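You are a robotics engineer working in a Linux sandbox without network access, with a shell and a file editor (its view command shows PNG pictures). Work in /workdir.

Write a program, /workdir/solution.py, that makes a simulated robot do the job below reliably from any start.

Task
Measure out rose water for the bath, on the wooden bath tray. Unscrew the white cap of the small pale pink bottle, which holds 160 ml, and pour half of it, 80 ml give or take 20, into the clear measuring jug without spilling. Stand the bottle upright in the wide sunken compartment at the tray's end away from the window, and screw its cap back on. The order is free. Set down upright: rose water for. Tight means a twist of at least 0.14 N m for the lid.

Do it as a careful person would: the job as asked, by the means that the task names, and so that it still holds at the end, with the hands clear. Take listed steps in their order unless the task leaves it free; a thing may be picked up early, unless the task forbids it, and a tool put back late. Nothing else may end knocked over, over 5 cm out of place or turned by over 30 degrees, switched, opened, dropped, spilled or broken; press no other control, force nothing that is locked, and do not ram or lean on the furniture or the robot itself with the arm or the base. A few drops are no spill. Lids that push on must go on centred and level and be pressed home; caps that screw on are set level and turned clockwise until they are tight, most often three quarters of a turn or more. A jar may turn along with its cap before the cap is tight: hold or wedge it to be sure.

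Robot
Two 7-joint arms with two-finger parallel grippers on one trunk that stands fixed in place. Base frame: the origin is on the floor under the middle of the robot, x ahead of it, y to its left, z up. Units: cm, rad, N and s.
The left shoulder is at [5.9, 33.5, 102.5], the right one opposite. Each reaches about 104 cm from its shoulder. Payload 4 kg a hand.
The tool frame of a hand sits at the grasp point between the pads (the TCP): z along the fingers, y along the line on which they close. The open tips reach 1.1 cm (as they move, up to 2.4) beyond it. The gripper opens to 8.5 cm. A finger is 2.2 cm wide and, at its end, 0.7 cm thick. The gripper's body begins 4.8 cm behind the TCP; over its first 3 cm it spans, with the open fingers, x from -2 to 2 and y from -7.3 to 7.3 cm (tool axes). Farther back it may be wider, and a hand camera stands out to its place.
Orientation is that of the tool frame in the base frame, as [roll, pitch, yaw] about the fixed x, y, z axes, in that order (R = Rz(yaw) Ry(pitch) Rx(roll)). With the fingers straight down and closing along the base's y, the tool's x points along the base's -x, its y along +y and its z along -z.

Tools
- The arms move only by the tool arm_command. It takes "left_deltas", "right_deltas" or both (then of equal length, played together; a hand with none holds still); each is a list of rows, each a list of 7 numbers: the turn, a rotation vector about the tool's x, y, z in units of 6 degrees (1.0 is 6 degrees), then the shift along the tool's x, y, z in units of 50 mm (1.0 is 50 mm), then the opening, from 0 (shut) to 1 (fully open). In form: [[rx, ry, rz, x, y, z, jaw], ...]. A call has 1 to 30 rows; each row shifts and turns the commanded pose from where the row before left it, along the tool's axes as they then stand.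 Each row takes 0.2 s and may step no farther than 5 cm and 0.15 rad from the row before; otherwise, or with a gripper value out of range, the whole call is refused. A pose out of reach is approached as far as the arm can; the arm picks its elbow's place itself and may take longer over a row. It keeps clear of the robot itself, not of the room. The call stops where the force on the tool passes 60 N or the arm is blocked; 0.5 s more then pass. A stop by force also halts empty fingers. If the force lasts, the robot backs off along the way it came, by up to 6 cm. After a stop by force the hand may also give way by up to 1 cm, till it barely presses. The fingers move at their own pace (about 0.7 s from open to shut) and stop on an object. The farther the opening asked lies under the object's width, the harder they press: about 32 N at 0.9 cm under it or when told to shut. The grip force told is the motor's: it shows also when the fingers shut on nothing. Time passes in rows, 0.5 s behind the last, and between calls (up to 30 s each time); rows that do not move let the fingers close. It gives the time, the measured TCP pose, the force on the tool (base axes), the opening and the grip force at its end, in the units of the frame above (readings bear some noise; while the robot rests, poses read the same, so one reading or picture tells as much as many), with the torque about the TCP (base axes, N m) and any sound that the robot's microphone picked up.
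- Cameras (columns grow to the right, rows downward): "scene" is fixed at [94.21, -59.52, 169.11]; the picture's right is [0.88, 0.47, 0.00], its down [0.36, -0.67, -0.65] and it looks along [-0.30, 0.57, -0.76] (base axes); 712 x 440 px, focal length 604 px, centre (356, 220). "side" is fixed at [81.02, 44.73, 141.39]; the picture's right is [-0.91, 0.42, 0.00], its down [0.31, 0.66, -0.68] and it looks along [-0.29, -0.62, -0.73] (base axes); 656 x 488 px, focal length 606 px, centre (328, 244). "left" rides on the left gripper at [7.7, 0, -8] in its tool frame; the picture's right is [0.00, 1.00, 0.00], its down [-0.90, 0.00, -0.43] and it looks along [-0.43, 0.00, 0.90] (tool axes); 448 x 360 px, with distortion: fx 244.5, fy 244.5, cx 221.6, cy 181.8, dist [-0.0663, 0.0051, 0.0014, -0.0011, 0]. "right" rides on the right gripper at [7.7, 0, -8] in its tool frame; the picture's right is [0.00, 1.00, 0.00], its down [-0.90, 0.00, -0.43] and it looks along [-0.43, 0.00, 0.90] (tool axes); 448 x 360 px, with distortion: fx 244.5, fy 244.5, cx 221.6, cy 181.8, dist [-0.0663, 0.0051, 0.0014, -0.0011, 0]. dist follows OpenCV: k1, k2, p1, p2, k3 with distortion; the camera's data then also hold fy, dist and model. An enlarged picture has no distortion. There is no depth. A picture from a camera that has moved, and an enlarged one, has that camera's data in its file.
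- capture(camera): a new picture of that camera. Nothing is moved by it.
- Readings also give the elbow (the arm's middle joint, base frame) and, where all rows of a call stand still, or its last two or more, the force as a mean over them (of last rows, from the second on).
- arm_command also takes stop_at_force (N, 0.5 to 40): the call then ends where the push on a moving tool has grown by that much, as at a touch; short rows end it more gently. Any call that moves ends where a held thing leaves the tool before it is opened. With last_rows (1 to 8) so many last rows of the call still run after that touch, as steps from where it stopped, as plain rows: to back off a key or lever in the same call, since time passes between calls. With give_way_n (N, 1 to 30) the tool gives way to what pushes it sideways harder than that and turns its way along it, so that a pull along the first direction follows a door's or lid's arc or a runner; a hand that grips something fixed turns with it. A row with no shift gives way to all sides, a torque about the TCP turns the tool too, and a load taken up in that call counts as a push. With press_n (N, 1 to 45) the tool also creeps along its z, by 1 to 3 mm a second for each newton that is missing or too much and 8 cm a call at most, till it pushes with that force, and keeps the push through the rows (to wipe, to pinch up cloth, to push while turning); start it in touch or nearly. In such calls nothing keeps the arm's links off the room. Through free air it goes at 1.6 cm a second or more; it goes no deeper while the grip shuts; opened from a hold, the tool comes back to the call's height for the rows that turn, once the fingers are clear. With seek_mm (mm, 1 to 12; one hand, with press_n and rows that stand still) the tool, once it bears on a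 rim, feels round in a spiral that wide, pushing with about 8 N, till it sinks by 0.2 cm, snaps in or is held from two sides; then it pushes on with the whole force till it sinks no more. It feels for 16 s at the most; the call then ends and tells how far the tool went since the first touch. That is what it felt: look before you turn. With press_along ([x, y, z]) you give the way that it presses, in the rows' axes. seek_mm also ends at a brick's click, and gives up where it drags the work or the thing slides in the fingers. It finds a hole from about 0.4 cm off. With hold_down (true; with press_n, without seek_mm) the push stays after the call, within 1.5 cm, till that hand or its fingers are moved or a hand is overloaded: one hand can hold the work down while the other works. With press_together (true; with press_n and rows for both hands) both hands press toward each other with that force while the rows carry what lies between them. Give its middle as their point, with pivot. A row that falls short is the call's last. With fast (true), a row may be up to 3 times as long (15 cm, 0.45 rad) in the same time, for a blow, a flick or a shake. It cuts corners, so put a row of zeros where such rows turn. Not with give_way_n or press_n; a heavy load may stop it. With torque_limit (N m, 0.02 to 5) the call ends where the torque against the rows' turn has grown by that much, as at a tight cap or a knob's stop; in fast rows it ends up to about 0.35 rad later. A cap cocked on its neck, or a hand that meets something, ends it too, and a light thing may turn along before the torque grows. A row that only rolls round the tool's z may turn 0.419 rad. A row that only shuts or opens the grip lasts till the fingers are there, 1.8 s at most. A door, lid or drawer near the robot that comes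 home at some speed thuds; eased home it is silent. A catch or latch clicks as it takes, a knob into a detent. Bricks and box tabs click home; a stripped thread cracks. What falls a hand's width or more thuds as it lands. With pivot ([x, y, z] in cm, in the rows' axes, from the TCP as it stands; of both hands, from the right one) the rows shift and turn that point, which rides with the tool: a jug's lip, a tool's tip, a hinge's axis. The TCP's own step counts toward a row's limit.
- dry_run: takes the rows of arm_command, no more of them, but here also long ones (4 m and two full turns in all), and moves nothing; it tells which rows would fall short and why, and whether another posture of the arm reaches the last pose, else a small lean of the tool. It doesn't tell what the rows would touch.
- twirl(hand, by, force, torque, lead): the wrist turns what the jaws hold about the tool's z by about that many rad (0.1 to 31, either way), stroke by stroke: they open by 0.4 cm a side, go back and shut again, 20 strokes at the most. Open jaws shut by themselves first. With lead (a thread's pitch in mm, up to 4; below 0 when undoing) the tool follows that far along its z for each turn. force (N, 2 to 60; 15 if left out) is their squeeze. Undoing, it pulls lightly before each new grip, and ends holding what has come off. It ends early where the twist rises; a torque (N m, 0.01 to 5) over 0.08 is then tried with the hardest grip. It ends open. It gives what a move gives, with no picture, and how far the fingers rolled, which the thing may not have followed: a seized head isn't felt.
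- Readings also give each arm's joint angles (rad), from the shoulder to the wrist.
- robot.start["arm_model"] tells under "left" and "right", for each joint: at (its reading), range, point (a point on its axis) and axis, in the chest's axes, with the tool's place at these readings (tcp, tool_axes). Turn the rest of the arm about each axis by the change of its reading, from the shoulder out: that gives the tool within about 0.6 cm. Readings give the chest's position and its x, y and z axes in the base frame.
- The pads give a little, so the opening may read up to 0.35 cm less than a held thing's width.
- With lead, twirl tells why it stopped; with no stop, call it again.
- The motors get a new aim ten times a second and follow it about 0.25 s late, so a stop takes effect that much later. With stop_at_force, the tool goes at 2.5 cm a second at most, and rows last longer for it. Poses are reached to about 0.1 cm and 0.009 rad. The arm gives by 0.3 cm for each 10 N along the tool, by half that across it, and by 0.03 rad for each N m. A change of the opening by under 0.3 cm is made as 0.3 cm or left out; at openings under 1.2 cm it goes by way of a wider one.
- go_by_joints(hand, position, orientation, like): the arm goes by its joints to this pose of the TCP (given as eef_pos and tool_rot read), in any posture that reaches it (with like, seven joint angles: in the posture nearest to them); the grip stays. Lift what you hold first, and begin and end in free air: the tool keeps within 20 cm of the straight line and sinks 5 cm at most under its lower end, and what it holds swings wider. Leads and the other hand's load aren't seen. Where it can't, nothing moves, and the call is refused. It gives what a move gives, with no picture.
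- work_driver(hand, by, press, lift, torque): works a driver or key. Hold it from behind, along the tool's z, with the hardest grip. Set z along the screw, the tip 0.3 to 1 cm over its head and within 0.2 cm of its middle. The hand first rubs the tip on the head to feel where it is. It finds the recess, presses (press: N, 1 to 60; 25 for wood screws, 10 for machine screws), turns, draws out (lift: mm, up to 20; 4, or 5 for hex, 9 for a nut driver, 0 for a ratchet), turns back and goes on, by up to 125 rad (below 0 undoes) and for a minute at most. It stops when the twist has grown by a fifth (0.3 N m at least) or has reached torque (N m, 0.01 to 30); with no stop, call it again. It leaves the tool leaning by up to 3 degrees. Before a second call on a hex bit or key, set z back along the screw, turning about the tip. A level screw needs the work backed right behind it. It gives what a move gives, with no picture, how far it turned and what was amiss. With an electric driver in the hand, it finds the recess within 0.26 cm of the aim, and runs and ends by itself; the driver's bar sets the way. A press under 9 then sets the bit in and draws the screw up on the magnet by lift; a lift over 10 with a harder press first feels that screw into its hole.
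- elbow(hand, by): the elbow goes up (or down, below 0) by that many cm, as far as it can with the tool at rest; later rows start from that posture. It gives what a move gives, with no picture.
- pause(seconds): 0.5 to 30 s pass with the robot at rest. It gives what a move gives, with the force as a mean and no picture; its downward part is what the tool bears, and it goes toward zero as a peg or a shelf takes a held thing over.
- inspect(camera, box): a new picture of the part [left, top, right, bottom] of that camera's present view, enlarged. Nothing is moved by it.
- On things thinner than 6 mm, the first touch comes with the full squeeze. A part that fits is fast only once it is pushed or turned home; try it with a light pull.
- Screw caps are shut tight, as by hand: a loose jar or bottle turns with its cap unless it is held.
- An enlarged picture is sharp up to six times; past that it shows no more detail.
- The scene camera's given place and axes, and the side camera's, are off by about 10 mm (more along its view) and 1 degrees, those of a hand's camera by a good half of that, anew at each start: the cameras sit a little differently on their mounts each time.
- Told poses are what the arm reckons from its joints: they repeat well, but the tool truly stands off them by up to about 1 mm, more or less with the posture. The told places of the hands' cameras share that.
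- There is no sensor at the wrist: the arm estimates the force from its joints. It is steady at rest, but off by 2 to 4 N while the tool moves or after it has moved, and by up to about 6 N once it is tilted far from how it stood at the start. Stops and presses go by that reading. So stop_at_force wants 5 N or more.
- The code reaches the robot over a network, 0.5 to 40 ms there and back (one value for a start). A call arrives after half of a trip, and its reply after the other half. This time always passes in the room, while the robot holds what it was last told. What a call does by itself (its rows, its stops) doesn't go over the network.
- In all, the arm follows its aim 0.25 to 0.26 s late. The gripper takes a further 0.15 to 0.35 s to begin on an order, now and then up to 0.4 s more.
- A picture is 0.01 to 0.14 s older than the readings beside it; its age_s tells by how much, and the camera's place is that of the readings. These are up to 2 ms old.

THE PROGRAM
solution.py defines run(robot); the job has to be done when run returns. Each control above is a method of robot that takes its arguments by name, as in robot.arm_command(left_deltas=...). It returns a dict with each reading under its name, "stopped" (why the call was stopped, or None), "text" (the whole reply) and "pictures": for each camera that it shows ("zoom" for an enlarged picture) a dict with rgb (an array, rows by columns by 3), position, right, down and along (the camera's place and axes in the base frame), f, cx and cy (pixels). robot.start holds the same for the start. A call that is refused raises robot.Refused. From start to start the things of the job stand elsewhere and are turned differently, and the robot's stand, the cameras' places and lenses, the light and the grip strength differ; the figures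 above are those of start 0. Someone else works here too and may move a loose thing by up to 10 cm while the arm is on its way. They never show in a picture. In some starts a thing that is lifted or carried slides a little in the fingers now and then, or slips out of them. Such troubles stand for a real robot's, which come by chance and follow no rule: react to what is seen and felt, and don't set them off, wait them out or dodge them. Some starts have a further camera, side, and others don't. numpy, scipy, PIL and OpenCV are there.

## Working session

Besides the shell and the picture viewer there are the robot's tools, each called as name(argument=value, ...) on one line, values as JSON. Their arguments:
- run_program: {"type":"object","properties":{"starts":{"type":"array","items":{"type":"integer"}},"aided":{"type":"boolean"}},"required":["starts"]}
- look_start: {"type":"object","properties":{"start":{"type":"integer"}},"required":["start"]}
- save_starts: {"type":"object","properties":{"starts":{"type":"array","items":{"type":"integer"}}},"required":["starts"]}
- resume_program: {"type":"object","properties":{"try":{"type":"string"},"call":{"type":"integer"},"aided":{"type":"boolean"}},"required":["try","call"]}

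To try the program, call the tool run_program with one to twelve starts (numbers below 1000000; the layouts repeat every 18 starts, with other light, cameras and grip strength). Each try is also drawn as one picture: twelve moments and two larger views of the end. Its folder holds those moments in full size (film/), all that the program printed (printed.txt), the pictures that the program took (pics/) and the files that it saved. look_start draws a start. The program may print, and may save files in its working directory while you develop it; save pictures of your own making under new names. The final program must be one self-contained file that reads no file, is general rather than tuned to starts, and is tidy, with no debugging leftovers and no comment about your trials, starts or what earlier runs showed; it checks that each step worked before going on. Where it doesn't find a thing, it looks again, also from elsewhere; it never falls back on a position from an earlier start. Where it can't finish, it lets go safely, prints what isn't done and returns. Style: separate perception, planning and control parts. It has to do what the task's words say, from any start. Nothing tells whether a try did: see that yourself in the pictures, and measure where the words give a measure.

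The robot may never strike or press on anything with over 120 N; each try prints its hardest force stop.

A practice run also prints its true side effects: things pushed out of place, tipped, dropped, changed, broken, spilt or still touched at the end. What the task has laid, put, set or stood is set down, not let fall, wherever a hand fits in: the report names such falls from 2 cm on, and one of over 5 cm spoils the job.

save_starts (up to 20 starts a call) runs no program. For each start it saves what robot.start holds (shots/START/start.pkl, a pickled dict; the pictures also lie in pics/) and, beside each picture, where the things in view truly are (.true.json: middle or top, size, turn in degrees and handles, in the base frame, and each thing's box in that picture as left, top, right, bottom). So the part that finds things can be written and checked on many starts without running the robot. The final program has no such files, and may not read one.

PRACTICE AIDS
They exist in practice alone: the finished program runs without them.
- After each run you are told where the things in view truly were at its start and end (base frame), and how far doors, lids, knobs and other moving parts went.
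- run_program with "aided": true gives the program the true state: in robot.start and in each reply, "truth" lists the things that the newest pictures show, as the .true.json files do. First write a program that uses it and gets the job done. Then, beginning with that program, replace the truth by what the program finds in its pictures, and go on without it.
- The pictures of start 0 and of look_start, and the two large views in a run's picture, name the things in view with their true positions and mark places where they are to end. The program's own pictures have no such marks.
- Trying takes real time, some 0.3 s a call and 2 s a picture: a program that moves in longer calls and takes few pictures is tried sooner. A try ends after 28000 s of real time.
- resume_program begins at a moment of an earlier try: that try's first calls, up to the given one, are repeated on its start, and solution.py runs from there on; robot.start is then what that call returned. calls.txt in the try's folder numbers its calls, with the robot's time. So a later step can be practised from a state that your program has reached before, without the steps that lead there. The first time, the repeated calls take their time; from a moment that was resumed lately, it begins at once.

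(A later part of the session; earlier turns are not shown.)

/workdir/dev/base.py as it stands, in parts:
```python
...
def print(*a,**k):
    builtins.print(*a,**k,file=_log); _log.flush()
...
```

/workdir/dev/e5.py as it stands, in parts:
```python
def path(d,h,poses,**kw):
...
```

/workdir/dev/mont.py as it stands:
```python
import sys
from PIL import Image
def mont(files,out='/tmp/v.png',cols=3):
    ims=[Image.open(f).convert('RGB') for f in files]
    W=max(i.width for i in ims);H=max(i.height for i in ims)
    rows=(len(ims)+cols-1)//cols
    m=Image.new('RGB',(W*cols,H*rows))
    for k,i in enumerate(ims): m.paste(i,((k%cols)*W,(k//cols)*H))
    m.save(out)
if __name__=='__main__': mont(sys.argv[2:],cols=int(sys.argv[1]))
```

View /tmp/v.png

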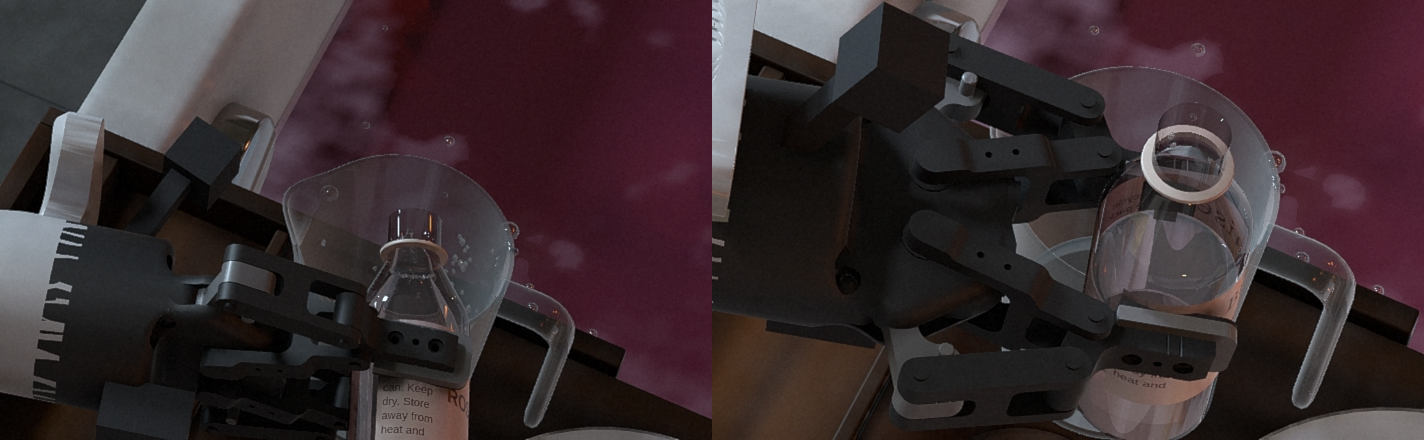

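run_program(starts=[0,1,2,3,4,5,6,7,8], aided=true)

```text
start 0: the program ran to its end; ended at 42 s after 23 calls; force stops 0; side effects: rose water is still touched; picture: runs/008_start0/film.png
truly, at the start (base frame, cm): rose water bottle middle [76.2, -3.7, 66.2], turned 140.0 degrees; measuring jug middle [81.2, 6.0, 64.6], turned 0.0 degrees; bath tray's end compartment top [68.0, 1.0, 57.0], turned -90.0 degrees; lid middle [76.2, -3.7, 73.1], turned 140.0 degrees
truly, at the end (base frame, cm): rose water bottle middle [68.1, 3.1, 64.4], turned 140.0 degrees; measuring jug middle [81.2, 6.0, 64.6], turned 0.0 degrees; bath tray's end compartment top [68.0, 1.0, 57.0], turned -90.0 degrees; lid middle [68.1, 3.0, 71.4], turned 140.0 degrees; strawberry middle [92.4, -2.4, 60.3], turned 70.0 degrees; bunch of grapes middle [93.8, 1.7, 60.9], turned -80.0 degrees; snack plate middle [94.8, -1.2, 59.8], turned -90.0 degrees; cheese slice middle [94.5, -6.1, 60.2], turned -83.0 degrees; cheese slice middle [94.5, -6.3, 60.6], turned -78.0 degrees; strawberry middle [97.0, -1.4, 60.3], turned -78.0 degrees; chocolate bar middle [100.5, -2.3, 60.4], turned -101.0 degrees; bath tray middle [99.4, 1.0, 58.0], turned -90.0 degrees; crumpled wrapper middle [102.8, 8.6, 59.9], turned -80.0 degrees; crumpled tissue middle [105.4, 4.1, 60.4], turned -20.0 degrees; crumpled tissue middle [107.8, 8.8, 60.4], turned -60.0 degrees; orange slice middle [109.6, 2.5, 73.3], turned -97.0 degrees
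truly, parts that move: wire book rest turns from 0 (shut) to 35 (open) degrees: -0 at the start, -0 to -0 on the way, -0 at the end

start 1: the program ran to its end; ended at 41 s after 23 calls; force stops 0; side effects: rose water is still touched; picture: runs/008_start1/film.png
truly, at the start (base frame, cm): rose water bottle middle [82.4, -3.0, 66.2], turned -166.0 degrees; measuring jug middle [86.2, 6.0, 64.6], turned 0.0 degrees; bath tray's end compartment top [73.0, 1.0, 57.0], turned -90.0 degrees; lid middle [82.4, -3.0, 73.1], turned -166.0 degrees
truly, at the end (base frame, cm): rose water bottle middle [74.2, 3.9, 66.0], turned -167.0 degrees; measuring jug middle [86.8, 6.8, 64.6], turned -6.0 degrees; bath tray's end compartment top [73.0, 1.0, 57.0], turned -90.0 degrees; lid middle [70.7, 2.0, 71.7], turned -167.0 degrees; strawberry middle [97.4, -2.4, 60.3], turned 70.0 degrees; bunch of grapes middle [98.8, 1.7, 60.9], turned -80.0 degrees; snack plate middle [99.8, -1.2, 59.8], turned -90.0 degrees; cheese slice middle [99.5, -6.2, 60.6], turned -79.0 degrees; cheese slice middle [99.5, -6.1, 60.2], turned -83.0 degrees; strawberry middle [101.9, -1.4, 60.3], turned -78.0 degrees; chocolate bar middle [105.5, -2.3, 60.4], turned -101.0 degrees; bath tray middle [104.4, 1.0, 58.0], turned -90.0 degrees; crumpled wrapper middle [107.8, 8.6, 59.9], turned -80.0 degrees; crumpled tissue middle [110.4, 4.1, 60.4], turned -20.0 degrees; crumpled tissue middle [112.8, 8.8, 60.4], turned -60.0 degrees; orange slice middle [114.6, 2.5, 73.5], turned -97.0 degrees
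truly, parts that move: wire book rest turns from 0 (shut) to 35 (open) degrees: -0 at the start, -0 to -0 on the way, -0 at the end

start 2: the program ran to its end; ended at 41 s after 23 calls; force stops 0; side effects: rose water is still touched; picture: runs/008_start2/film.png
truly, at the start (base frame, cm): rose water bottle middle [77.6, -5.1, 66.2], turned -40.0 degrees; measuring jug middle [81.2, 6.0, 64.6], turned 0.0 degrees; bath tray's end compartment top [68.0, 1.0, 57.0], turned -90.0 degrees; lid middle [77.6, -5.1, 73.1], turned -40.0 degrees
truly, at the end (base frame, cm): rose water bottle middle [67.9, 3.1, 64.4], turned -39.0 degrees; measuring jug middle [81.2, 6.0, 64.6], turned 0.0 degrees; bath tray's end compartment top [68.0, 1.0, 57.0], turned -90.0 degrees; lid middle [67.9, 3.2, 71.4], turned -39.0 degrees; strawberry middle [92.4, -2.4, 60.3], turned 70.0 degrees; bunch of grapes middle [93.8, 1.7, 60.9], turned -80.0 degrees; snack plate middle [94.8, -1.2, 59.8], turned -90.0 degrees; cheese slice middle [94.5, -6.1, 60.2], turned -83.0 degrees; cheese slice middle [94.5, -6.3, 60.6], turned -78.0 degrees; strawberry middle [97.0, -1.4, 60.3], turned -78.0 degrees; chocolate bar middle [100.5, -2.3, 60.4], turned -101.0 degrees; bath tray middle [99.4, 1.0, 58.0], turned -90.0 degrees; crumpled wrapper middle [102.8, 8.6, 59.9], turned -80.0 degrees; crumpled tissue middle [105.4, 4.1, 60.4], turned -20.0 degrees; crumpled tissue middle [107.8, 8.8, 60.4], turned -60.0 degrees; orange slice middle [109.6, 2.5, 73.3], turned -97.0 degrees
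truly, parts that move: wire book rest turns from 0 (shut) to 35 (open) degrees: -0 at the start, -0 to -0 on the way, -0 at the end

start 3: the program ran to its end; ended at 42 s after 23 calls; force stops 0; side effects: rose water is still touched; picture: runs/008_start3/film.png
truly, at the start (base frame, cm): rose water bottle middle [83.5, -5.3, 66.2], turned 2.0 degrees; measuring jug middle [86.2, 6.0, 64.6], turned 0.0 degrees; bath tray's end compartment top [73.0, 1.0, 57.0], turned -90.0 degrees
truly, at the end (base frame, cm): rose water bottle middle [73.0, 3.0, 64.4], turned 3.0 degrees; measuring jug middle [86.2, 6.0, 64.6], turned 0.0 degrees; bath tray's end compartment top [73.0, 1.0, 57.0], turned -90.0 degrees; lid middle [72.9, 3.0, 71.4], turned 3.0 degrees; strawberry middle [97.4, -2.4, 60.3], turned 70.0 degrees; bunch of grapes middle [98.8, 1.7, 60.9], turned -80.0 degrees; snack plate middle [99.8, -1.2, 59.8], turned -90.0 degrees; cheese slice middle [99.5, -6.1, 60.2], turned -83.0 degrees; cheese slice middle [99.5, -6.3, 60.6], turned -78.0 degrees; strawberry middle [102.0, -1.4, 60.3], turned -78.0 degrees; chocolate bar middle [105.5, -2.3, 60.4], turned -101.0 degrees; bath tray middle [104.4, 1.0, 58.0], turned -90.0 degrees; crumpled wrapper middle [107.8, 8.6, 59.9], turned -80.0 degrees; crumpled tissue middle [110.4, 4.1, 60.4], turned -20.0 degrees; crumpled tissue middle [112.8, 8.8, 60.4], turned -60.0 degrees; orange slice middle [114.6, 2.5, 73.3], turned -97.0 degrees
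truly, parts that move: wire book rest turns from 0 (shut) to 35 (open) degrees: -0 at the start, -0 to -0 on the way, -0 at the end

start 4: the program ran to its end; ended at 41 s after 23 calls; force stops 0; side effects: rose water tipped; orange slice was pushed out of place; lime slice was pushed out of place; rose water is still touched; rose water/cap is still touched; picture: runs/008_start4/film.png
truly, at the start (base frame, cm): rose water bottle middle [74.6, 0.2, 66.2], turned -70.0 degrees; measuring jug middle [76.2, 11.0, 64.6], turned 0.0 degrees; bath tray's end compartment top [63.0, 6.0, 57.0], turned -90.0 degrees; lid middle [74.6, 0.2, 73.1], turned -70.0 degrees
truly, at the end (base frame, cm): rose water bottle middle [63.5, 8.9, 65.1], turned -68.0 degrees; measuring jug middle [76.8, 11.9, 64.6], turned -9.0 degrees; bath tray's end compartment top [63.0, 6.0, 57.0], turned -90.0 degrees; lid middle [58.8, 5.9, 69.3], turned -68.0 degrees; strawberry middle [87.4, 2.6, 60.3], turned 70.0 degrees; bunch of grapes middle [88.8, 6.7, 60.9], turned -80.0 degrees; snack plate middle [89.8, 3.8, 59.8], turned -90.0 degrees; cheese slice middle [89.5, -1.1, 60.2], turned -83.0 degrees; cheese slice middle [89.5, -1.2, 60.6], turned -78.0 degrees; strawberry middle [92.0, 3.6, 60.3], turned -78.0 degrees; chocolate bar middle [95.5, 2.7, 60.4], turned -101.0 degrees; bath tray middle [94.4, 6.0, 58.0], turned -90.0 degrees; crumpled wrapper middle [97.8, 13.6, 59.9], turned -80.0 degrees; crumpled tissue middle [100.4, 9.1, 60.4], turned -20.0 degrees; crumpled tissue middle [102.8, 13.8, 60.4], turned -60.0 degrees; orange slice middle [104.7, 7.4, 73.6], turned -99.0 degrees
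truly, parts that move: wire book rest turns from 0 (shut) to 35 (open) degrees: -0 at the start, -0 to -0 on the way, -0 at the end

start 5: the program ran to its end; ended at 41 s after 23 calls; force stops 0; side effects: rose water is still touched; picture: runs/008_start5/film.png
truly, at the start (base frame, cm): rose water bottle middle [84.1, -4.4, 66.2], turned 107.0 degrees; measuring jug middle [86.2, 6.0, 64.6], turned 0.0 degrees; bath tray's end compartment top [73.0, 1.0, 57.0], turned -90.0 degrees; lid middle [84.1, -4.4, 73.1], turned 107.0 degrees
truly, at the end (base frame, cm): rose water bottle middle [73.1, 3.1, 64.4], turned 107.0 degrees; measuring jug middle [86.2, 6.0, 64.6], turned 0.0 degrees; bath tray's end compartment top [73.0, 1.0, 57.0], turned -90.0 degrees; lid middle [73.1, 3.1, 71.4], turned 107.0 degrees; strawberry middle [97.4, -2.4, 60.3], turned 70.0 degrees; bunch of grapes middle [98.8, 1.7, 60.9], turned -80.0 degrees; snack plate middle [99.8, -1.2, 59.8], turned -90.0 degrees; cheese slice middle [99.5, -6.1, 60.2], turned -83.0 degrees; cheese slice middle [99.5, -6.2, 60.6], turned -78.0 degrees; strawberry middle [102.0, -1.4, 60.3], turned -78.0 degrees; chocolate bar middle [105.5, -2.3, 60.4], turned -101.0 degrees; bath tray middle [104.4, 1.0, 58.0], turned -90.0 degrees; crumpled wrapper middle [107.8, 8.6, 59.9], turned -80.0 degrees; crumpled tissue middle [110.4, 4.1, 60.4], turned -20.0 degrees; crumpled tissue middle [112.8, 8.8, 60.4], turned -60.0 degrees; orange slice middle [114.6, 2.5, 73.3], turned -97.0 degrees
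truly, parts that move: wire book rest turns from 0 (shut) to 35 (open) degrees: -0 at the start, -0 to -0 on the way, -0 at the end

start 6: the program ran to its end; ended at 42 s after 23 calls; force stops 0; side effects: rose water is still touched; picture: runs/008_start6/film.png
truly, at the start (base frame, cm): rose water bottle middle [76.8, -7.0, 66.2], turned 140.0 degrees; measuring jug middle [81.2, 6.0, 64.6], turned 0.0 degrees; bath tray's end compartment top [68.0, 1.0, 57.0], turned -90.0 degrees; lid middle [76.8, -7.0, 73.1], turned 140.0 degrees
truly, at the end (base frame, cm): rose water bottle middle [68.0, 2.9, 64.4], turned 139.0 degrees; measuring jug middle [81.2, 6.0, 64.6], turned 0.0 degrees; bath tray's end compartment top [68.0, 1.0, 57.0], turned -90.0 degrees; lid middle [68.0, 2.9, 71.4], turned 139.0 degrees; strawberry middle [92.4, -2.4, 60.3], turned 70.0 degrees; bunch of grapes middle [93.8, 1.7, 60.9], turned -80.0 degrees; snack plate middle [94.8, -1.2, 59.8], turned -90.0 degrees; cheese slice middle [94.5, -6.1, 60.2], turned -83.0 degrees; cheese slice middle [94.5, -6.2, 60.6], turned -78.0 degrees; strawberry middle [97.0, -1.4, 60.3], turned -78.0 degrees; chocolate bar middle [100.5, -2.3, 60.4], turned -101.0 degrees; bath tray middle [99.4, 1.0, 58.0], turned -90.0 degrees; crumpled wrapper middle [102.8, 8.6, 59.9], turned -80.0 degrees; crumpled tissue middle [105.4, 4.1, 60.4], turned -20.0 degrees; crumpled tissue middle [107.8, 8.8, 60.4], turned -60.0 degrees; orange slice middle [109.6, 2.5, 73.3], turned -97.0 degrees
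truly, parts that move: wire book rest turns from 0 (shut) to 35 (open) degrees: -0 at the start, -0 to -0 on the way, -0 at the end

start 7: the program ran to its end; ended at 41 s after 23 calls; force stops 0; side effects: rose water is still touched; picture: runs/008_start7/film.png
truly, at the start (base frame, cm): rose water bottle middle [75.6, -5.9, 66.2], turned 15.0 degrees; measuring jug middle [81.2, 6.0, 64.6], turned 0.0 degrees; bath tray's end compartment top [68.0, 1.0, 57.0], turned -90.0 degrees; lid middle [75.6, -5.9, 73.1], turned 15.0 degrees
truly, at the end (base frame, cm): rose water bottle middle [68.0, 2.9, 64.5], turned 16.0 degrees; measuring jug middle [81.2, 6.0, 64.6], turned 0.0 degrees; bath tray's end compartment top [68.0, 1.0, 57.0], turned -90.0 degrees; lid middle [67.9, 2.9, 71.4], turned 16.0 degrees; strawberry middle [92.4, -2.4, 60.3], turned 70.0 degrees; bunch of grapes middle [93.8, 1.7, 60.9], turned -80.0 degrees; snack plate middle [94.8, -1.2, 59.8], turned -90.0 degrees; cheese slice middle [94.5, -6.1, 60.2], turned -83.0 degrees; cheese slice middle [94.5, -6.3, 60.6], turned -78.0 degrees; strawberry middle [97.0, -1.4, 60.3], turned -78.0 degrees; chocolate bar middle [100.5, -2.3, 60.4], turned -101.0 degrees; bath tray middle [99.4, 1.0, 58.0], turned -90.0 degrees; crumpled wrapper middle [102.8, 8.6, 59.9], turned -80.0 degrees; crumpled tissue middle [105.4, 4.1, 60.4], turned -20.0 degrees; crumpled tissue middle [107.8, 8.8, 60.4], turned -60.0 degrees; orange slice middle [109.6, 2.5, 73.3], turned -97.0 degrees
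truly, parts that move: wire book rest turns from 0 (shut) to 35 (open) degrees: -0 at the start, -0 to -0 on the way, -0 at the end

start 8: the program ran to its end; ended at 42 s after 23 calls; force stops 0; side effects: rose water is still touched; picture: runs/008_start8/film.png
truly, at the start (base frame, cm): rose water bottle middle [81.0, -3.7, 66.2], turned -6.0 degrees; measuring jug middle [81.2, 6.0, 64.6], turned 0.0 degrees; bath tray's end compartment top [68.0, 1.0, 57.0], turned -90.0 degrees; lid middle [81.0, -3.7, 73.1], turned -6.0 degrees
truly, at the end (base frame, cm): rose water bottle middle [68.0, 3.0, 64.4], turned -5.0 degrees; measuring jug middle [80.9, 6.1, 64.6], turned -5.0 degrees; bath tray's end compartment top [68.0, 1.0, 57.0], turned -90.0 degrees; lid middle [68.0, 3.0, 71.4], turned -5.0 degrees; strawberry middle [92.4, -2.4, 60.3], turned 70.0 degrees; bunch of grapes middle [93.8, 1.7, 60.9], turned -80.0 degrees; snack plate middle [94.8, -1.2, 59.8], turned -90.0 degrees; cheese slice middle [94.5, -6.1, 60.2], turned -83.0 degrees; cheese slice middle [94.5, -6.3, 60.6], turned -78.0 degrees; strawberry middle [97.0, -1.4, 60.3], turned -78.0 degrees; chocolate bar middle [100.5, -2.3, 60.4], turned -101.0 degrees; bath tray middle [99.4, 1.0, 58.0], turned -90.0 degrees; crumpled wrapper middle [102.8, 8.6, 59.9], turned -80.0 degrees; crumpled tissue middle [105.4, 4.1, 60.4], turned -20.0 degrees; crumpled tissue middle [107.8, 8.8, 60.4], turned -60.0 degrees; orange slice middle [109.6, 2.5, 73.3], turned -97.0 degrees
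truly, parts that move: wire book rest turns from 0 (shut) to 35 (open) degrees: -0 at the start, -0 to -0 on the way, -0 at the end
```

```bash
cd /workdir/runs; for s in 1 4; do tail -9 008_start$s/log.txt | cut -c1-200; done; python3 /workdir/dev/mont.py 4 008_start4/v{1,2,3,4,5,6,8,9}_right.png 008_start5/v{1,2,3,4}_right.png
```

```text
[[82.4, -3.0, 66.2], [86.2, 6.0, 64.6]]
grip right 0.0 4.61 34.7 [0.3, 1.4, -0.3] [82.36, -3.09, 66.22]
   bottle [82.4, -3.0, 66.2] tilt 0 yaw -165.0 in tool [-0.01  -0.059  0.081] w 4.61 34.7 lid [82.4, -2.9, 73.1]
move right [82.4 -3.  69.2] err [0.01 0.   0.12] [ 0.33  -0.093 -0.052] stop None F [1.1, -0.2, 0.4] q [0.227, 1.564, -0.094, 1.258, 0.318, -1.115, -0.007] t 37.0
   bottle [82.8, -2.7, 66.3] tilt 7 yaw -164.0 in tool [-2.937 -0.063  0.857] w 4.61 23.1 lid [82.1, -3.2, 73.2]
move right [73.   3.  69.2] err [-0.01  0.1  -0.19] [-0.057  0.022  0.011] stop None F [1.3, 0.8, -1.4] q [0.354, 1.548, -0.173, 1.497, 0.143, -1.328, 0.159] t 39.2
   bottle [74.3, 3.9, 66.2] tilt 34 yaw -168.0 in tool [-2.603 -0.039  1.864] w 4.61 34.1 lid [70.9, 2.1, 71.9]
move right [73.   3.  64.4] err [0.46 0.4  3.  ] [-0.087  2.899 -0.312] stop None F [-12.0, -1.4, 32.3] q [0.361, 1.627, -0.164, 1.403, 0.161, -1.363, 0.15] t 40.5
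   bottle [74.2, 3.9, 66.0] tilt 35 yaw -167.0 in tool [-1.332 -0.072  0.989] w 4.61 35.1 lid [70.7, 2.0, 71.7]
[[74.6, 0.2, 66.2], [76.2, 11.0, 64.6]]
grip right 0.0 4.67 30.4 [-4.0, -1.3, -1.6] [74.62, 0.12, 66.31]
   bottle [74.6, 0.2, 66.2] tilt 0 yaw -70.0 in tool [-0.106 -0.08   0.036] w 4.67 30.4 lid [74.6, 0.2, 73.1]
move right [74.6  0.2 69.2] err [0.   0.   0.14] [-0.02   0.367 -0.148] stop None F [-2.6, -1.2, -0.5] q [0.396, 1.532, -0.005, 1.496, 0.129, -1.344, -0.007] t 37.4
   bottle [74.8, 0.4, 66.2] tilt 1 yaw -76.0 in tool [-3.087 -0.081  0.634] w 4.6 28.6 lid [74.7, 0.4, 73.1]
move right [63.   8.  69.2] err [-0.05  0.14 -0.26] [-0.182 -0.093  0.011] stop None F [-3.2, -1.3, -1.6] q [0.59, 1.545, -0.147, 1.677, -0.089, -1.538, 0.14] t 40.0
   bottle [64.4, 9.0, 66.0] tilt 39 yaw -73.0 in tool [-2.709 -0.026  2.036] w 4.6 30.8 lid [60.6, 7.0, 71.5]
move right [63.   8.  64.4] err [-0.13  0.39  1.69] [1.057 2.164 0.41 ] stop None F [-15.6, -4.5, 20.2] q [0.592, 1.641, -0.127, 1.581, -0.052, -1.571, 0.113] t 41.3
   bottle [63.5, 8.9, 65.1] tilt 53 yaw -68.0 in tool [-0.92  -0.104  0.883] w 4.6 30.7 lid [58.8, 5.9, 69.3]
```

View /tmp/v.png

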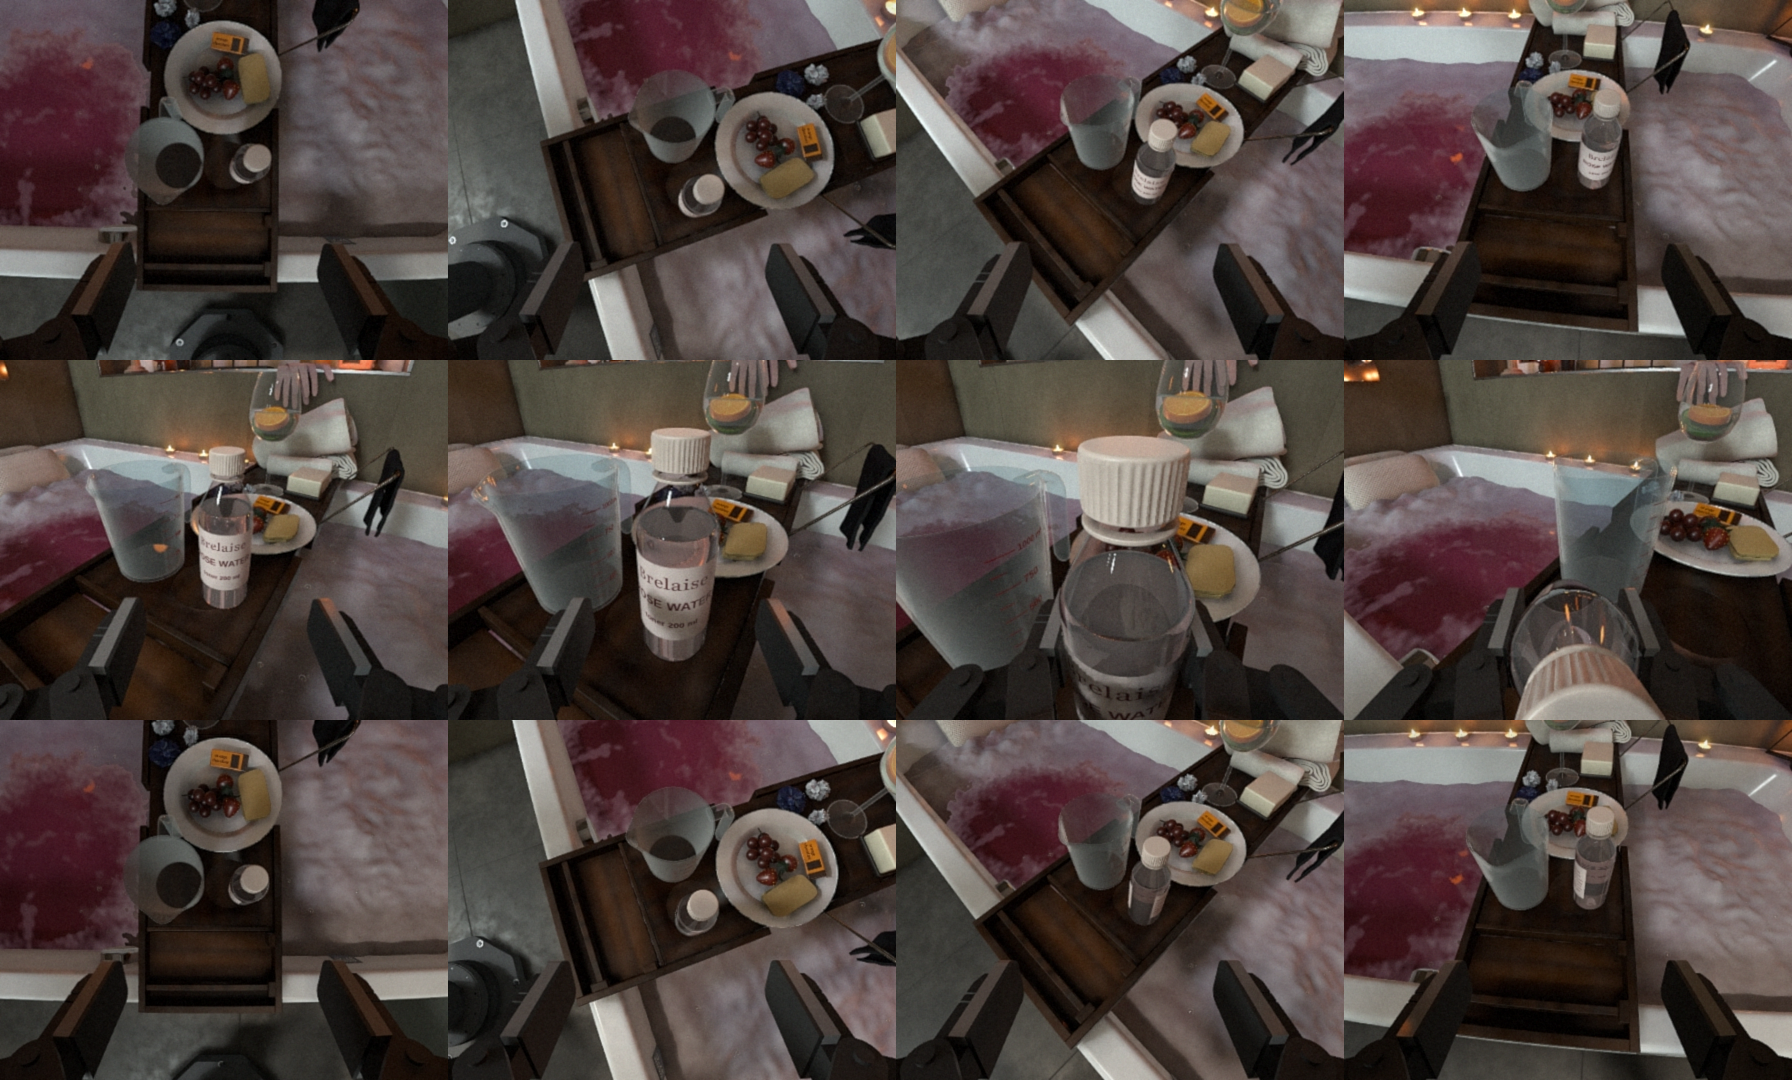

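```bash
cd /workdir; cat > dev/off.py <<'EOF'
import numpy as np, cv2, pickle, glob, time
from scipy.spatial.transform import Rotation as Rot
from scipy.optimize import least_squares
np.set_printoptions(precision=3, suppress=True, linewidth=200)
def rpy2R(r): return Rot.from_euler('xyz', r).as_matrix()
def load(run,name,cam='right'):
    d=pickle.load(open(f'/workdir/runs/{run}/{name}.pkl','rb'))
    pics=d['pictures']; return d, pics.get(cam) or pics.get('zoom')
def truth(d): return {t['name']:t for t in d['truth']}
EOF
cat > /tmp/t.py <<'EOF'
import sys; sys.path.insert(0,'/workdir/dev')
from off import *
for run in ['008_start0','008_start4']:
  for n in ['v0','v1','v2','v3','v4','v5','v5z','v6','v7','v8','v9','v9z']:
    d,p=load(run,n)
    R=rpy2R(d['right_tool_rot']);t=np.array(d['right_eef_pos'])
    C=np.column_stack([p['right'],p['down'],p['along']])
    print(n,R.T@(p['position']-t),np.degrees(Rot.from_matrix(R.T@C).as_rotvec()),p['age_s'],p['along'],p['f'],p['cx'],p['cy'],p['rgb'].shape)
EOF
python3 /tmp/t.py
```

```text
v0 [ 7.69 -0.01 -7.95] [-19.934 -20.007  88.417] 0.028 [ 0.43  -0.    -0.903] 244.5 221.6 181.8 (360, 448, 3)
v1 [ 7.7    0.026 -7.901] [-20.087 -20.029  88.471] 0.026 [ 0.036 -0.004 -0.999] 244.5 221.6 181.8 (360, 448, 3)
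v2 [ 7.653  0.005 -7.925] [-19.99  -20.065  88.441] 0.017 [ 0.056  0.16  -0.986] 244.5 221.6 181.8 (360, 448, 3)
v3 [ 7.691  0.036 -7.931] [-20.091 -20.078  88.423] 0.045 [ 0.329  0.333 -0.884] 244.5 221.6 181.8 (360, 448, 3)
v4 [ 7.639  0.029 -7.939] [-20.044 -19.916  88.43 ] 0.037 [ 0.528  0.048 -0.848] 244.5 221.6 181.8 (360, 448, 3)
v5 [ 7.652  0.052 -7.988] [-20.156 -19.983  88.423] 0.049 [ 0.73   0.418 -0.54 ] 244.5 221.6 181.8 (360, 448, 3)
v5z [ 7.652  0.061 -7.993] [-20.168 -19.974  88.422] 0.036 [ 0.731  0.418 -0.54 ] 464.2 218.3 323.3 (358, 448, 3)
v6 [ 7.636  0.013 -7.989] [-20.042 -20.017  88.379] 0.031 [ 0.732  0.419 -0.538] 244.5 221.6 181.8 (360, 448, 3)
v7 [ 7.64  -0.013 -7.957] [-20.111 -19.953  88.429] 0.043 [ 0.732  0.419 -0.537] 244.5 221.6 181.8 (360, 448, 3)
v8 [ 7.639 -0.019 -7.962] [-20.186 -19.954  88.432] 0.022 [ 0.731  0.42  -0.538] 244.5 221.6 181.8 (360, 448, 3)
v9 [ 7.606  0.011 -7.953] [-20.132 -19.947  88.417] 0.045 [ 0.731  0.423 -0.536] 244.5 221.6 181.8 (360, 448, 3)
v9z [ 7.606  0.011 -7.953] [-20.133 -19.948  88.415] 0.042 [ 0.731  0.423 -0.536] 469.0 218.4 284.0 (358, 448, 3)
v0 [ 7.726  0.031 -7.895] [-20.023 -19.971  88.273] 0.033 [ 0.429  0.003 -0.903] 244.5 221.6 181.8 (360, 448, 3)
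v1 [ 7.659 -0.03  -7.914] [-19.932 -20.043  88.313] 0.05 [ 0.033 -0.004 -0.999] 244.5 221.6 181.8 (360, 448, 3)
v2 [ 7.66   0.005 -7.897] [-19.872 -20.019  88.307] 0.027 [ 0.06   0.166 -0.984] 244.5 221.6 181.8 (360, 448, 3)
v3 [ 7.636 -0.018 -7.944] [-19.82  -20.014  88.328] 0.026 [ 0.333  0.328 -0.884] 244.5 221.6 181.8 (360, 448, 3)
v4 [ 7.617 -0.019 -7.947] [-19.903 -20.128  88.32 ] 0.023 [ 0.532  0.048 -0.845] 244.5 221.6 181.8 (360, 448, 3)
v5 [ 7.613 -0.029 -7.949] [-19.945 -20.039  88.415] 0.037 [ 0.727  0.424 -0.54 ] 244.5 221.6 181.8 (360, 448, 3)
v5z [ 7.623 -0.029 -7.95 ] [-19.943 -20.041  88.414] 0.023 [ 0.727  0.424 -0.54 ] 464.2 218.3 323.3 (358, 448, 3)
v6 [ 7.607  0.003 -7.999] [-19.851 -20.086  88.391] 0.048 [ 0.727  0.425 -0.54 ] 244.5 221.6 181.8 (360, 448, 3)
v7 [ 7.631 -0.014 -7.953] [-19.928 -20.119  88.385] 0.049 [ 0.73   0.421 -0.537] 244.5 221.6 181.8 (360, 448, 3)
v8 [ 7.612 -0.039 -7.991] [-19.876 -19.995  88.405] 0.044 [ 0.73   0.422 -0.537] 244.5 221.6 181.8 (360, 448, 3)
v9 [ 7.594 -0.029 -7.988] [-19.97  -20.042  88.404] 0.053 [ 0.737  0.449 -0.505] 244.5 221.6 181.8 (360, 448, 3)
v9z [ 7.605 -0.032 -7.975] [-20.037 -20.064  88.394] 0.039 [ 0.737  0.449 -0.506] 469.0 218.4 284.0 (358, 448, 3)
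```

```bash
cd /workdir; cat > dev/p_view.py <<'EOF'
class View:
    """One picture with its camera; `mount` corrects the told place (cm, rad, camera axes)."""

    def __init__(self, picture, mount=np.zeros(6)):
        self.rgb = picture["rgb"]
        self.focal = np.array([picture["f"], picture.get("fy", picture["f"])])
        self.centre = np.array([picture["cx"], picture["cy"]]) - 0.5
        self.dist = np.array(picture.get("dist", np.zeros(5)), float)
        self.told_position = np.array(picture["position"], float)
        told = np.column_stack([picture["right"], picture["down"], picture["along"]])
        self.told_axes = Rotation.from_matrix(told).as_matrix()
        self.remount(mount)
        self._slopes = {}

    def remount(self, mount):
        self.position = self.told_position + self.told_axes @ mount[:3]
        self.axes = self.told_axes @ turn(mount[3:])

    def project(self, points):
        local = (points - self.position) @ self.axes
        depth = np.maximum(local[..., 2], 0.5)
        x, y = local[..., 0] / depth, local[..., 1] / depth
        k1, k2, p1, p2, _ = self.dist
        r2 = np.minimum(x * x + y * y, 2.5)
        gain = 1 + k1 * r2 + k2 * r2 * r2
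        bent = np.stack([x * gain + 2 * p1 * x * y + p2 * (r2 + 2 * x * x),
                         y * gain + p1 * (r2 + 2 * y * y) + 2 * p2 * x * y], -1)
        return bent * self.focal + self.centre

    def camera_rays(self, pixels):
        matrix = np.array([[self.focal[0], 0, self.centre[0]], [0, self.focal[1], self.centre[1]], [0, 0, 1]])
        flat = cv2.undistortPoints(np.asarray(pixels, float).reshape(-1, 1, 2), matrix, self.dist)[:, 0]
        return unit(np.column_stack([flat, np.ones(len(flat))]))
EOF
cat > /tmp/cal.py <<'EOF'
import sys; sys.path.insert(0,'/workdir/dev')
from off import *
Rotation=Rot
def turn(w): return Rot.from_rotvec(w).as_matrix()
def unit(v): return v/np.linalg.norm(v,axis=-1,keepdims=True)
exec(open('/workdir/dev/p_view.py').read())
def features(view):
    g=cv2.cvtColor(view.rgb,cv2.COLOR_RGB2GRAY).astype(np.float32)
    g=np.sqrt(g/np.percentile(g,99.5)).clip(0,1)
    g=(g*255).astype(np.uint8)
    mask=np.full(g.shape,255,np.uint8)
    H,W=g.shape
    cv2.fillPoly(mask,[np.array([[0,270],[110,195],[165,215],[150,H],[0,H]]),np.array([[W,270],[340,195],[290,215],[300,H],[W,H]]),np.array([[0,335],[W,335],[W,H],[0,H]])][:2],0)
    mask[335:]=0
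    k,d=cv2.SIFT_create(1500,contrastThreshold=0.012,enable_precise_upscale=True).detectAndCompute(g,mask)
    d=np.sqrt(d/d.sum(1,keepdims=True))
    return view.camera_rays([p.pt for p in k]),d
def miss(a,b,ra,rb):
    A=ra@a.axes.T;B=rb@b.axes.T;t=b.position-a.position
    na=np.cross(t,A);nb=np.cross(t,B)
    return np.sum(na*B,1)/np.sqrt((na**2).sum(1)+(nb**2).sum(1))
def calibrate(views,verbose=True):
    F=[features(v) for v in views];pairs=[]
    for i in range(len(views)):
        for j in range(i):
            S=F[i][1]@F[j][1].T
            best=S.argmax(1);back=S.argmax(0)
            top=np.partition(S,-2,axis=1)[:,-2:]
            dist=np.sqrt(np.maximum(2-2*top,0))
            ok=(back[best]==np.arange(len(best)))&(dist[:,1]<0.85*dist[:,0])
            ra,rb=F[i][0][ok],F[j][0][best[ok]]
            near=np.abs(miss(views[i],views[j],ra,rb))<0.06
            pairs.append((views[i],views[j],ra[near],rb[near]))
    def res(m,scale):
        for v in views: v.remount(m)
        e=np.concatenate([miss(*p) for p in pairs])/scale
        e=np.sign(e)*np.sqrt(np.log1p(e*e))
        return np.r_[e,m/np.array([1,1,1,.02,.02,.02])]
    m=np.zeros(6)
    for sc in (0.02,0.008,0.003,0.0015):
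        r=least_squares(res,m,args=(sc,),x_scale=[1,1,1,.02,.02,.02]);m=r.x
    res(m,1)
    e=[np.abs(miss(*p)) for p in pairs]
    sig=np.sqrt(np.diag(np.linalg.inv(r.jac.T@r.jac)))
    if verbose: print(m[:3],np.degrees(m[3:]),'inl',[int((x<0.004).sum()) for x in e],'med',np.round(np.median(np.concatenate(e))*244,2),sig[:3])
    return m
if __name__=='__main__':
  out={}
  for s in range(9):
    run=f'008_start{s}'
    print(s)
    t=time.time()
    out[run]=calibrate([View(load(run,n)[1]) for n in ['v0','v1','v2','v3','v4','v5']])
    calibrate([View(load(run,n)[1]) for n in ['v0','v1','v2','v3','v4']])
    calibrate([View(load(run,n)[1]) for n in ['v1','v2','v3']])
  print(time.time()-t)
  pickle.dump(out,open('/workdir/dev/mounts.pkl','wb'))
EOF
python3 /tmp/cal.py
```

```text
0
[-0.328  0.2   -0.495] [ 0.156 -0.103 -0.306] inl [34, 33, 132, 61, 70, 87, 64, 82, 54, 88, 16, 6, 11, 52, 21] med 0.26 [0.027 0.022 0.079]
[-0.323  0.19  -0.457] [ 0.143 -0.107 -0.357] inl [34, 33, 132, 61, 70, 87, 64, 82, 54, 88] med 0.26 [0.028 0.022 0.098]
[-0.379  0.206  0.686] [ 0.12  -0.06  -0.221] inl [132, 70, 87] med 0.2 [0.069 0.068 0.583]
1
[-0.361  0.313 -0.059] [ 0.486 -0.093  0.264] inl [22, 14, 123, 35, 69, 80, 29, 82, 35, 82, 8, 9, 13, 62, 24] med 0.26 [0.03  0.032 0.082]
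[-0.379  0.338 -0.019] [ 0.494 -0.099  0.121] inl [20, 13, 123, 35, 70, 80, 29, 81, 35, 82] med 0.24 [0.031 0.034 0.112]
[-0.476  0.371  0.958] [ 0.483 -0.021  0.37 ] inl [123, 70, 77] med 0.19 [0.07  0.069 0.583]
2
[-0.32   0.432 -0.577] [-0.112  0.76   0.436] inl [20, 15, 124, 42, 61, 83, 44, 75, 51, 99, 14, 3, 6, 33, 16] med 0.29 [0.025 0.032 0.077]
[-0.349  0.485 -0.658] [-0.055  0.785  0.532] inl [20, 15, 123, 42, 61, 82, 44, 76, 51, 99] med 0.25 [0.028 0.036 0.125]
[-0.321  0.66   0.958] [0.11  0.713 0.541] inl [124, 61, 83] med 0.2 [0.072 0.074 0.55 ]
3
[-0.691  0.365 -1.089] [0.087 0.149 0.201] inl [20, 10, 80, 40, 43, 63, 23, 70, 27, 67, 5, 3, 6, 26, 18] med 0.33 [0.037 0.041 0.093]
[-0.709  0.399 -1.191] [0.116 0.154 0.263] inl [20, 10, 80, 40, 43, 62, 22, 70, 27, 65] med 0.3 [0.039 0.044 0.134]
[-0.442  0.495  0.279] [ 0.189 -0.124 -0.06 ] inl [85, 43, 62] med 0.25 [0.072 0.072 0.606]
4
[-0.465 -0.401  0.518] [-0.087  0.355 -0.147] inl [24, 20, 103, 54, 32, 79, 35, 35, 36, 67, 6, 1, 4, 27, 11] med 0.51 [0.02  0.019 0.086]
[-0.502 -0.417  0.305] [-0.091  0.368 -0.098] inl [24, 20, 102, 54, 32, 77, 35, 35, 36, 66] med 0.48 [0.023 0.018 0.104]
[-0.292 -0.47   1.446] [-0.174  0.123 -0.904] inl [105, 32, 79] med 0.3 [0.094 0.085 0.723]
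5
[-0.029 -0.248  0.978] [ 0.093 -0.113  0.18 ] inl [17, 14, 90, 39, 41, 67, 29, 57, 39, 88, 15, 3, 5, 32, 12] med 0.4 [0.021 0.032 0.068]
[-0.017 -0.28   1.157] [ 0.054 -0.121  0.103] inl [17, 13, 90, 39, 41, 66, 29, 57, 39, 88] med 0.36 [0.022 0.033 0.096]
[-0.235 -0.27   1.28 ] [-0.068 -0.015  0.555] inl [89, 42, 66] med 0.29 [0.083 0.065 0.688]
6
[ 0.243 -0.24  -0.158] [ 0.712  0.417 -0.453] inl [26, 16, 112, 44, 59, 77, 38, 58, 44, 85, 15, 3, 5, 28, 14] med 0.26 [0.021 0.034 0.079]
[ 0.244 -0.299  0.116] [ 0.646  0.416 -0.583] inl [26, 16, 111, 44, 60, 77, 38, 59, 45, 85] med 0.24 [0.031 0.037 0.116]
[ 0.308 -0.318  0.553] [ 0.59   0.33  -0.442] inl [111, 59, 77] med 0.24 [0.076 0.082 0.661]
7
[-0.199 -0.105  1.466] [ 0.015 -0.137 -0.043] inl [36, 25, 110, 46, 58, 73, 47, 74, 54, 93, 15, 6, 7, 33, 15] med 0.23 [0.026 0.031 0.079]
[-0.205 -0.116  1.398] [ 0.002 -0.138 -0.077] inl [36, 25, 111, 46, 57, 73, 47, 73, 54, 92] med 0.19 [0.028 0.033 0.104]
[-0.02  -0.086  1.153] [ 0.035 -0.372 -0.46 ] inl [110, 58, 73] med 0.19 [0.079 0.075 0.654]
8
[-0.285 -0.743  0.113] [ 0.592  0.327 -0.488] inl [18, 7, 140, 11, 67, 97, 17, 96, 49, 90, 2, 10, 10, 38, 18] med 0.27 [0.031 0.034 0.088]
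[-0.291 -0.75   0.66 ] [ 0.582  0.353 -0.524] inl [18, 7, 140, 13, 69, 97, 17, 97, 50, 91] med 0.23 [0.031 0.035 0.128]
[-0.231 -0.762  0.561] [ 0.61   0.337 -0.62 ] inl [140, 69, 97] med 0.19 [0.072 0.074 0.649]
0.9564025402069092
```

```bash
cd /workdir; cat >> dev/off.py <<'EOF'
Rotation=Rot
def turn(w): return Rot.from_rotvec(w).as_matrix()
def unit(v): return v/np.linalg.norm(v,axis=-1,keepdims=True)
exec(open('/workdir/dev/p_view.py').read())
def rectify(view,origin,eu,ev,ur,vr,res=40,gamma=0.7,grid=1):
    u=np.arange(ur[0],ur[1],1/res);v=np.arange(vr[1],vr[0],-1/res)
    P=np.array(origin)+u[None,:,None]*np.array(eu)+v[:,None,None]*np.array(ev)
    q=view.project(P).astype(np.float32)
    im=cv2.remap(view.rgb,q[...,0],q[...,1],cv2.INTER_CUBIC)
    im=np.ascontiguousarray((255*(im/255.)**gamma).astype(np.uint8)[...,::-1])
    for a in np.arange(np.ceil(ur[0]),ur[1],grid):
        x=int(round((a-ur[0])*res)); cv2.line(im,(x,0),(x,8),(0,255,0),1); cv2.putText(im,f'{a:g}',(x-6,20),0,0.35,(0,255,255),1)
        for b in np.arange(np.ceil(vr[0]),vr[1],grid):
            y=int(round((vr[1]-b)*res)); im[max(y-1,0):y+1,max(x-1,0):x+1]=(0,255,0)
    for b in np.arange(np.ceil(vr[0]),vr[1],grid):
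        y=int(round((vr[1]-b)*res)); cv2.line(im,(0,y),(8,y),(0,255,0),1); cv2.putText(im,f'{b:g}',(9,y+4),0,0.35,(0,255,255),1)
    return im
EOF
cat > /tmp/t.py <<'EOF'
import sys; sys.path.insert(0,'/workdir/dev')
from off import *
M=pickle.load(open('/workdir/dev/mounts.pkl','rb'))
run='008_start0'
ims=[]
for n in ['v5z','v5']:
    d,p=load(run,n); v=View(p,M[run]); b=np.array([76.2,-3.7,58.8])
    h=unit((b-v.position)*[1,1,0]); eu=np.cross(h,[0,0,1])
    ims.append(rectify(v,b,eu,[0,0,1],(-3.5,3.5),(-2,16),res=45))
d,p=load(run,'v5'); v=View(p,M[run]); b=np.array([80.0,6,58.8])
h=unit((b-v.position)*[1,1,0]); eu=np.cross(h,[0,0,1])
ims.append(rectify(v,b,eu,[0,0,1],(-7,7),(-3,15),res=45))
cv2.imwrite('/tmp/v.png',np.hstack(ims))
ims=[]
d,p=load(run,'v1'); v=View(p,M[run])
ims.append(rectify(v,[68,1,60],[0,-1,0],[1,0,0],(-14,14),(-11,22),res=24,gamma=0.5))
ims.append(rectify(v,[80,6,70.4],[0,-1,0],[1,0,0],(-8,14),(-16,17),res=24,gamma=0.5))
cv2.imwrite('/tmp/v1.png',np.hstack(ims))
EOF
python3 /tmp/t.py
```

```text
(no output)
```

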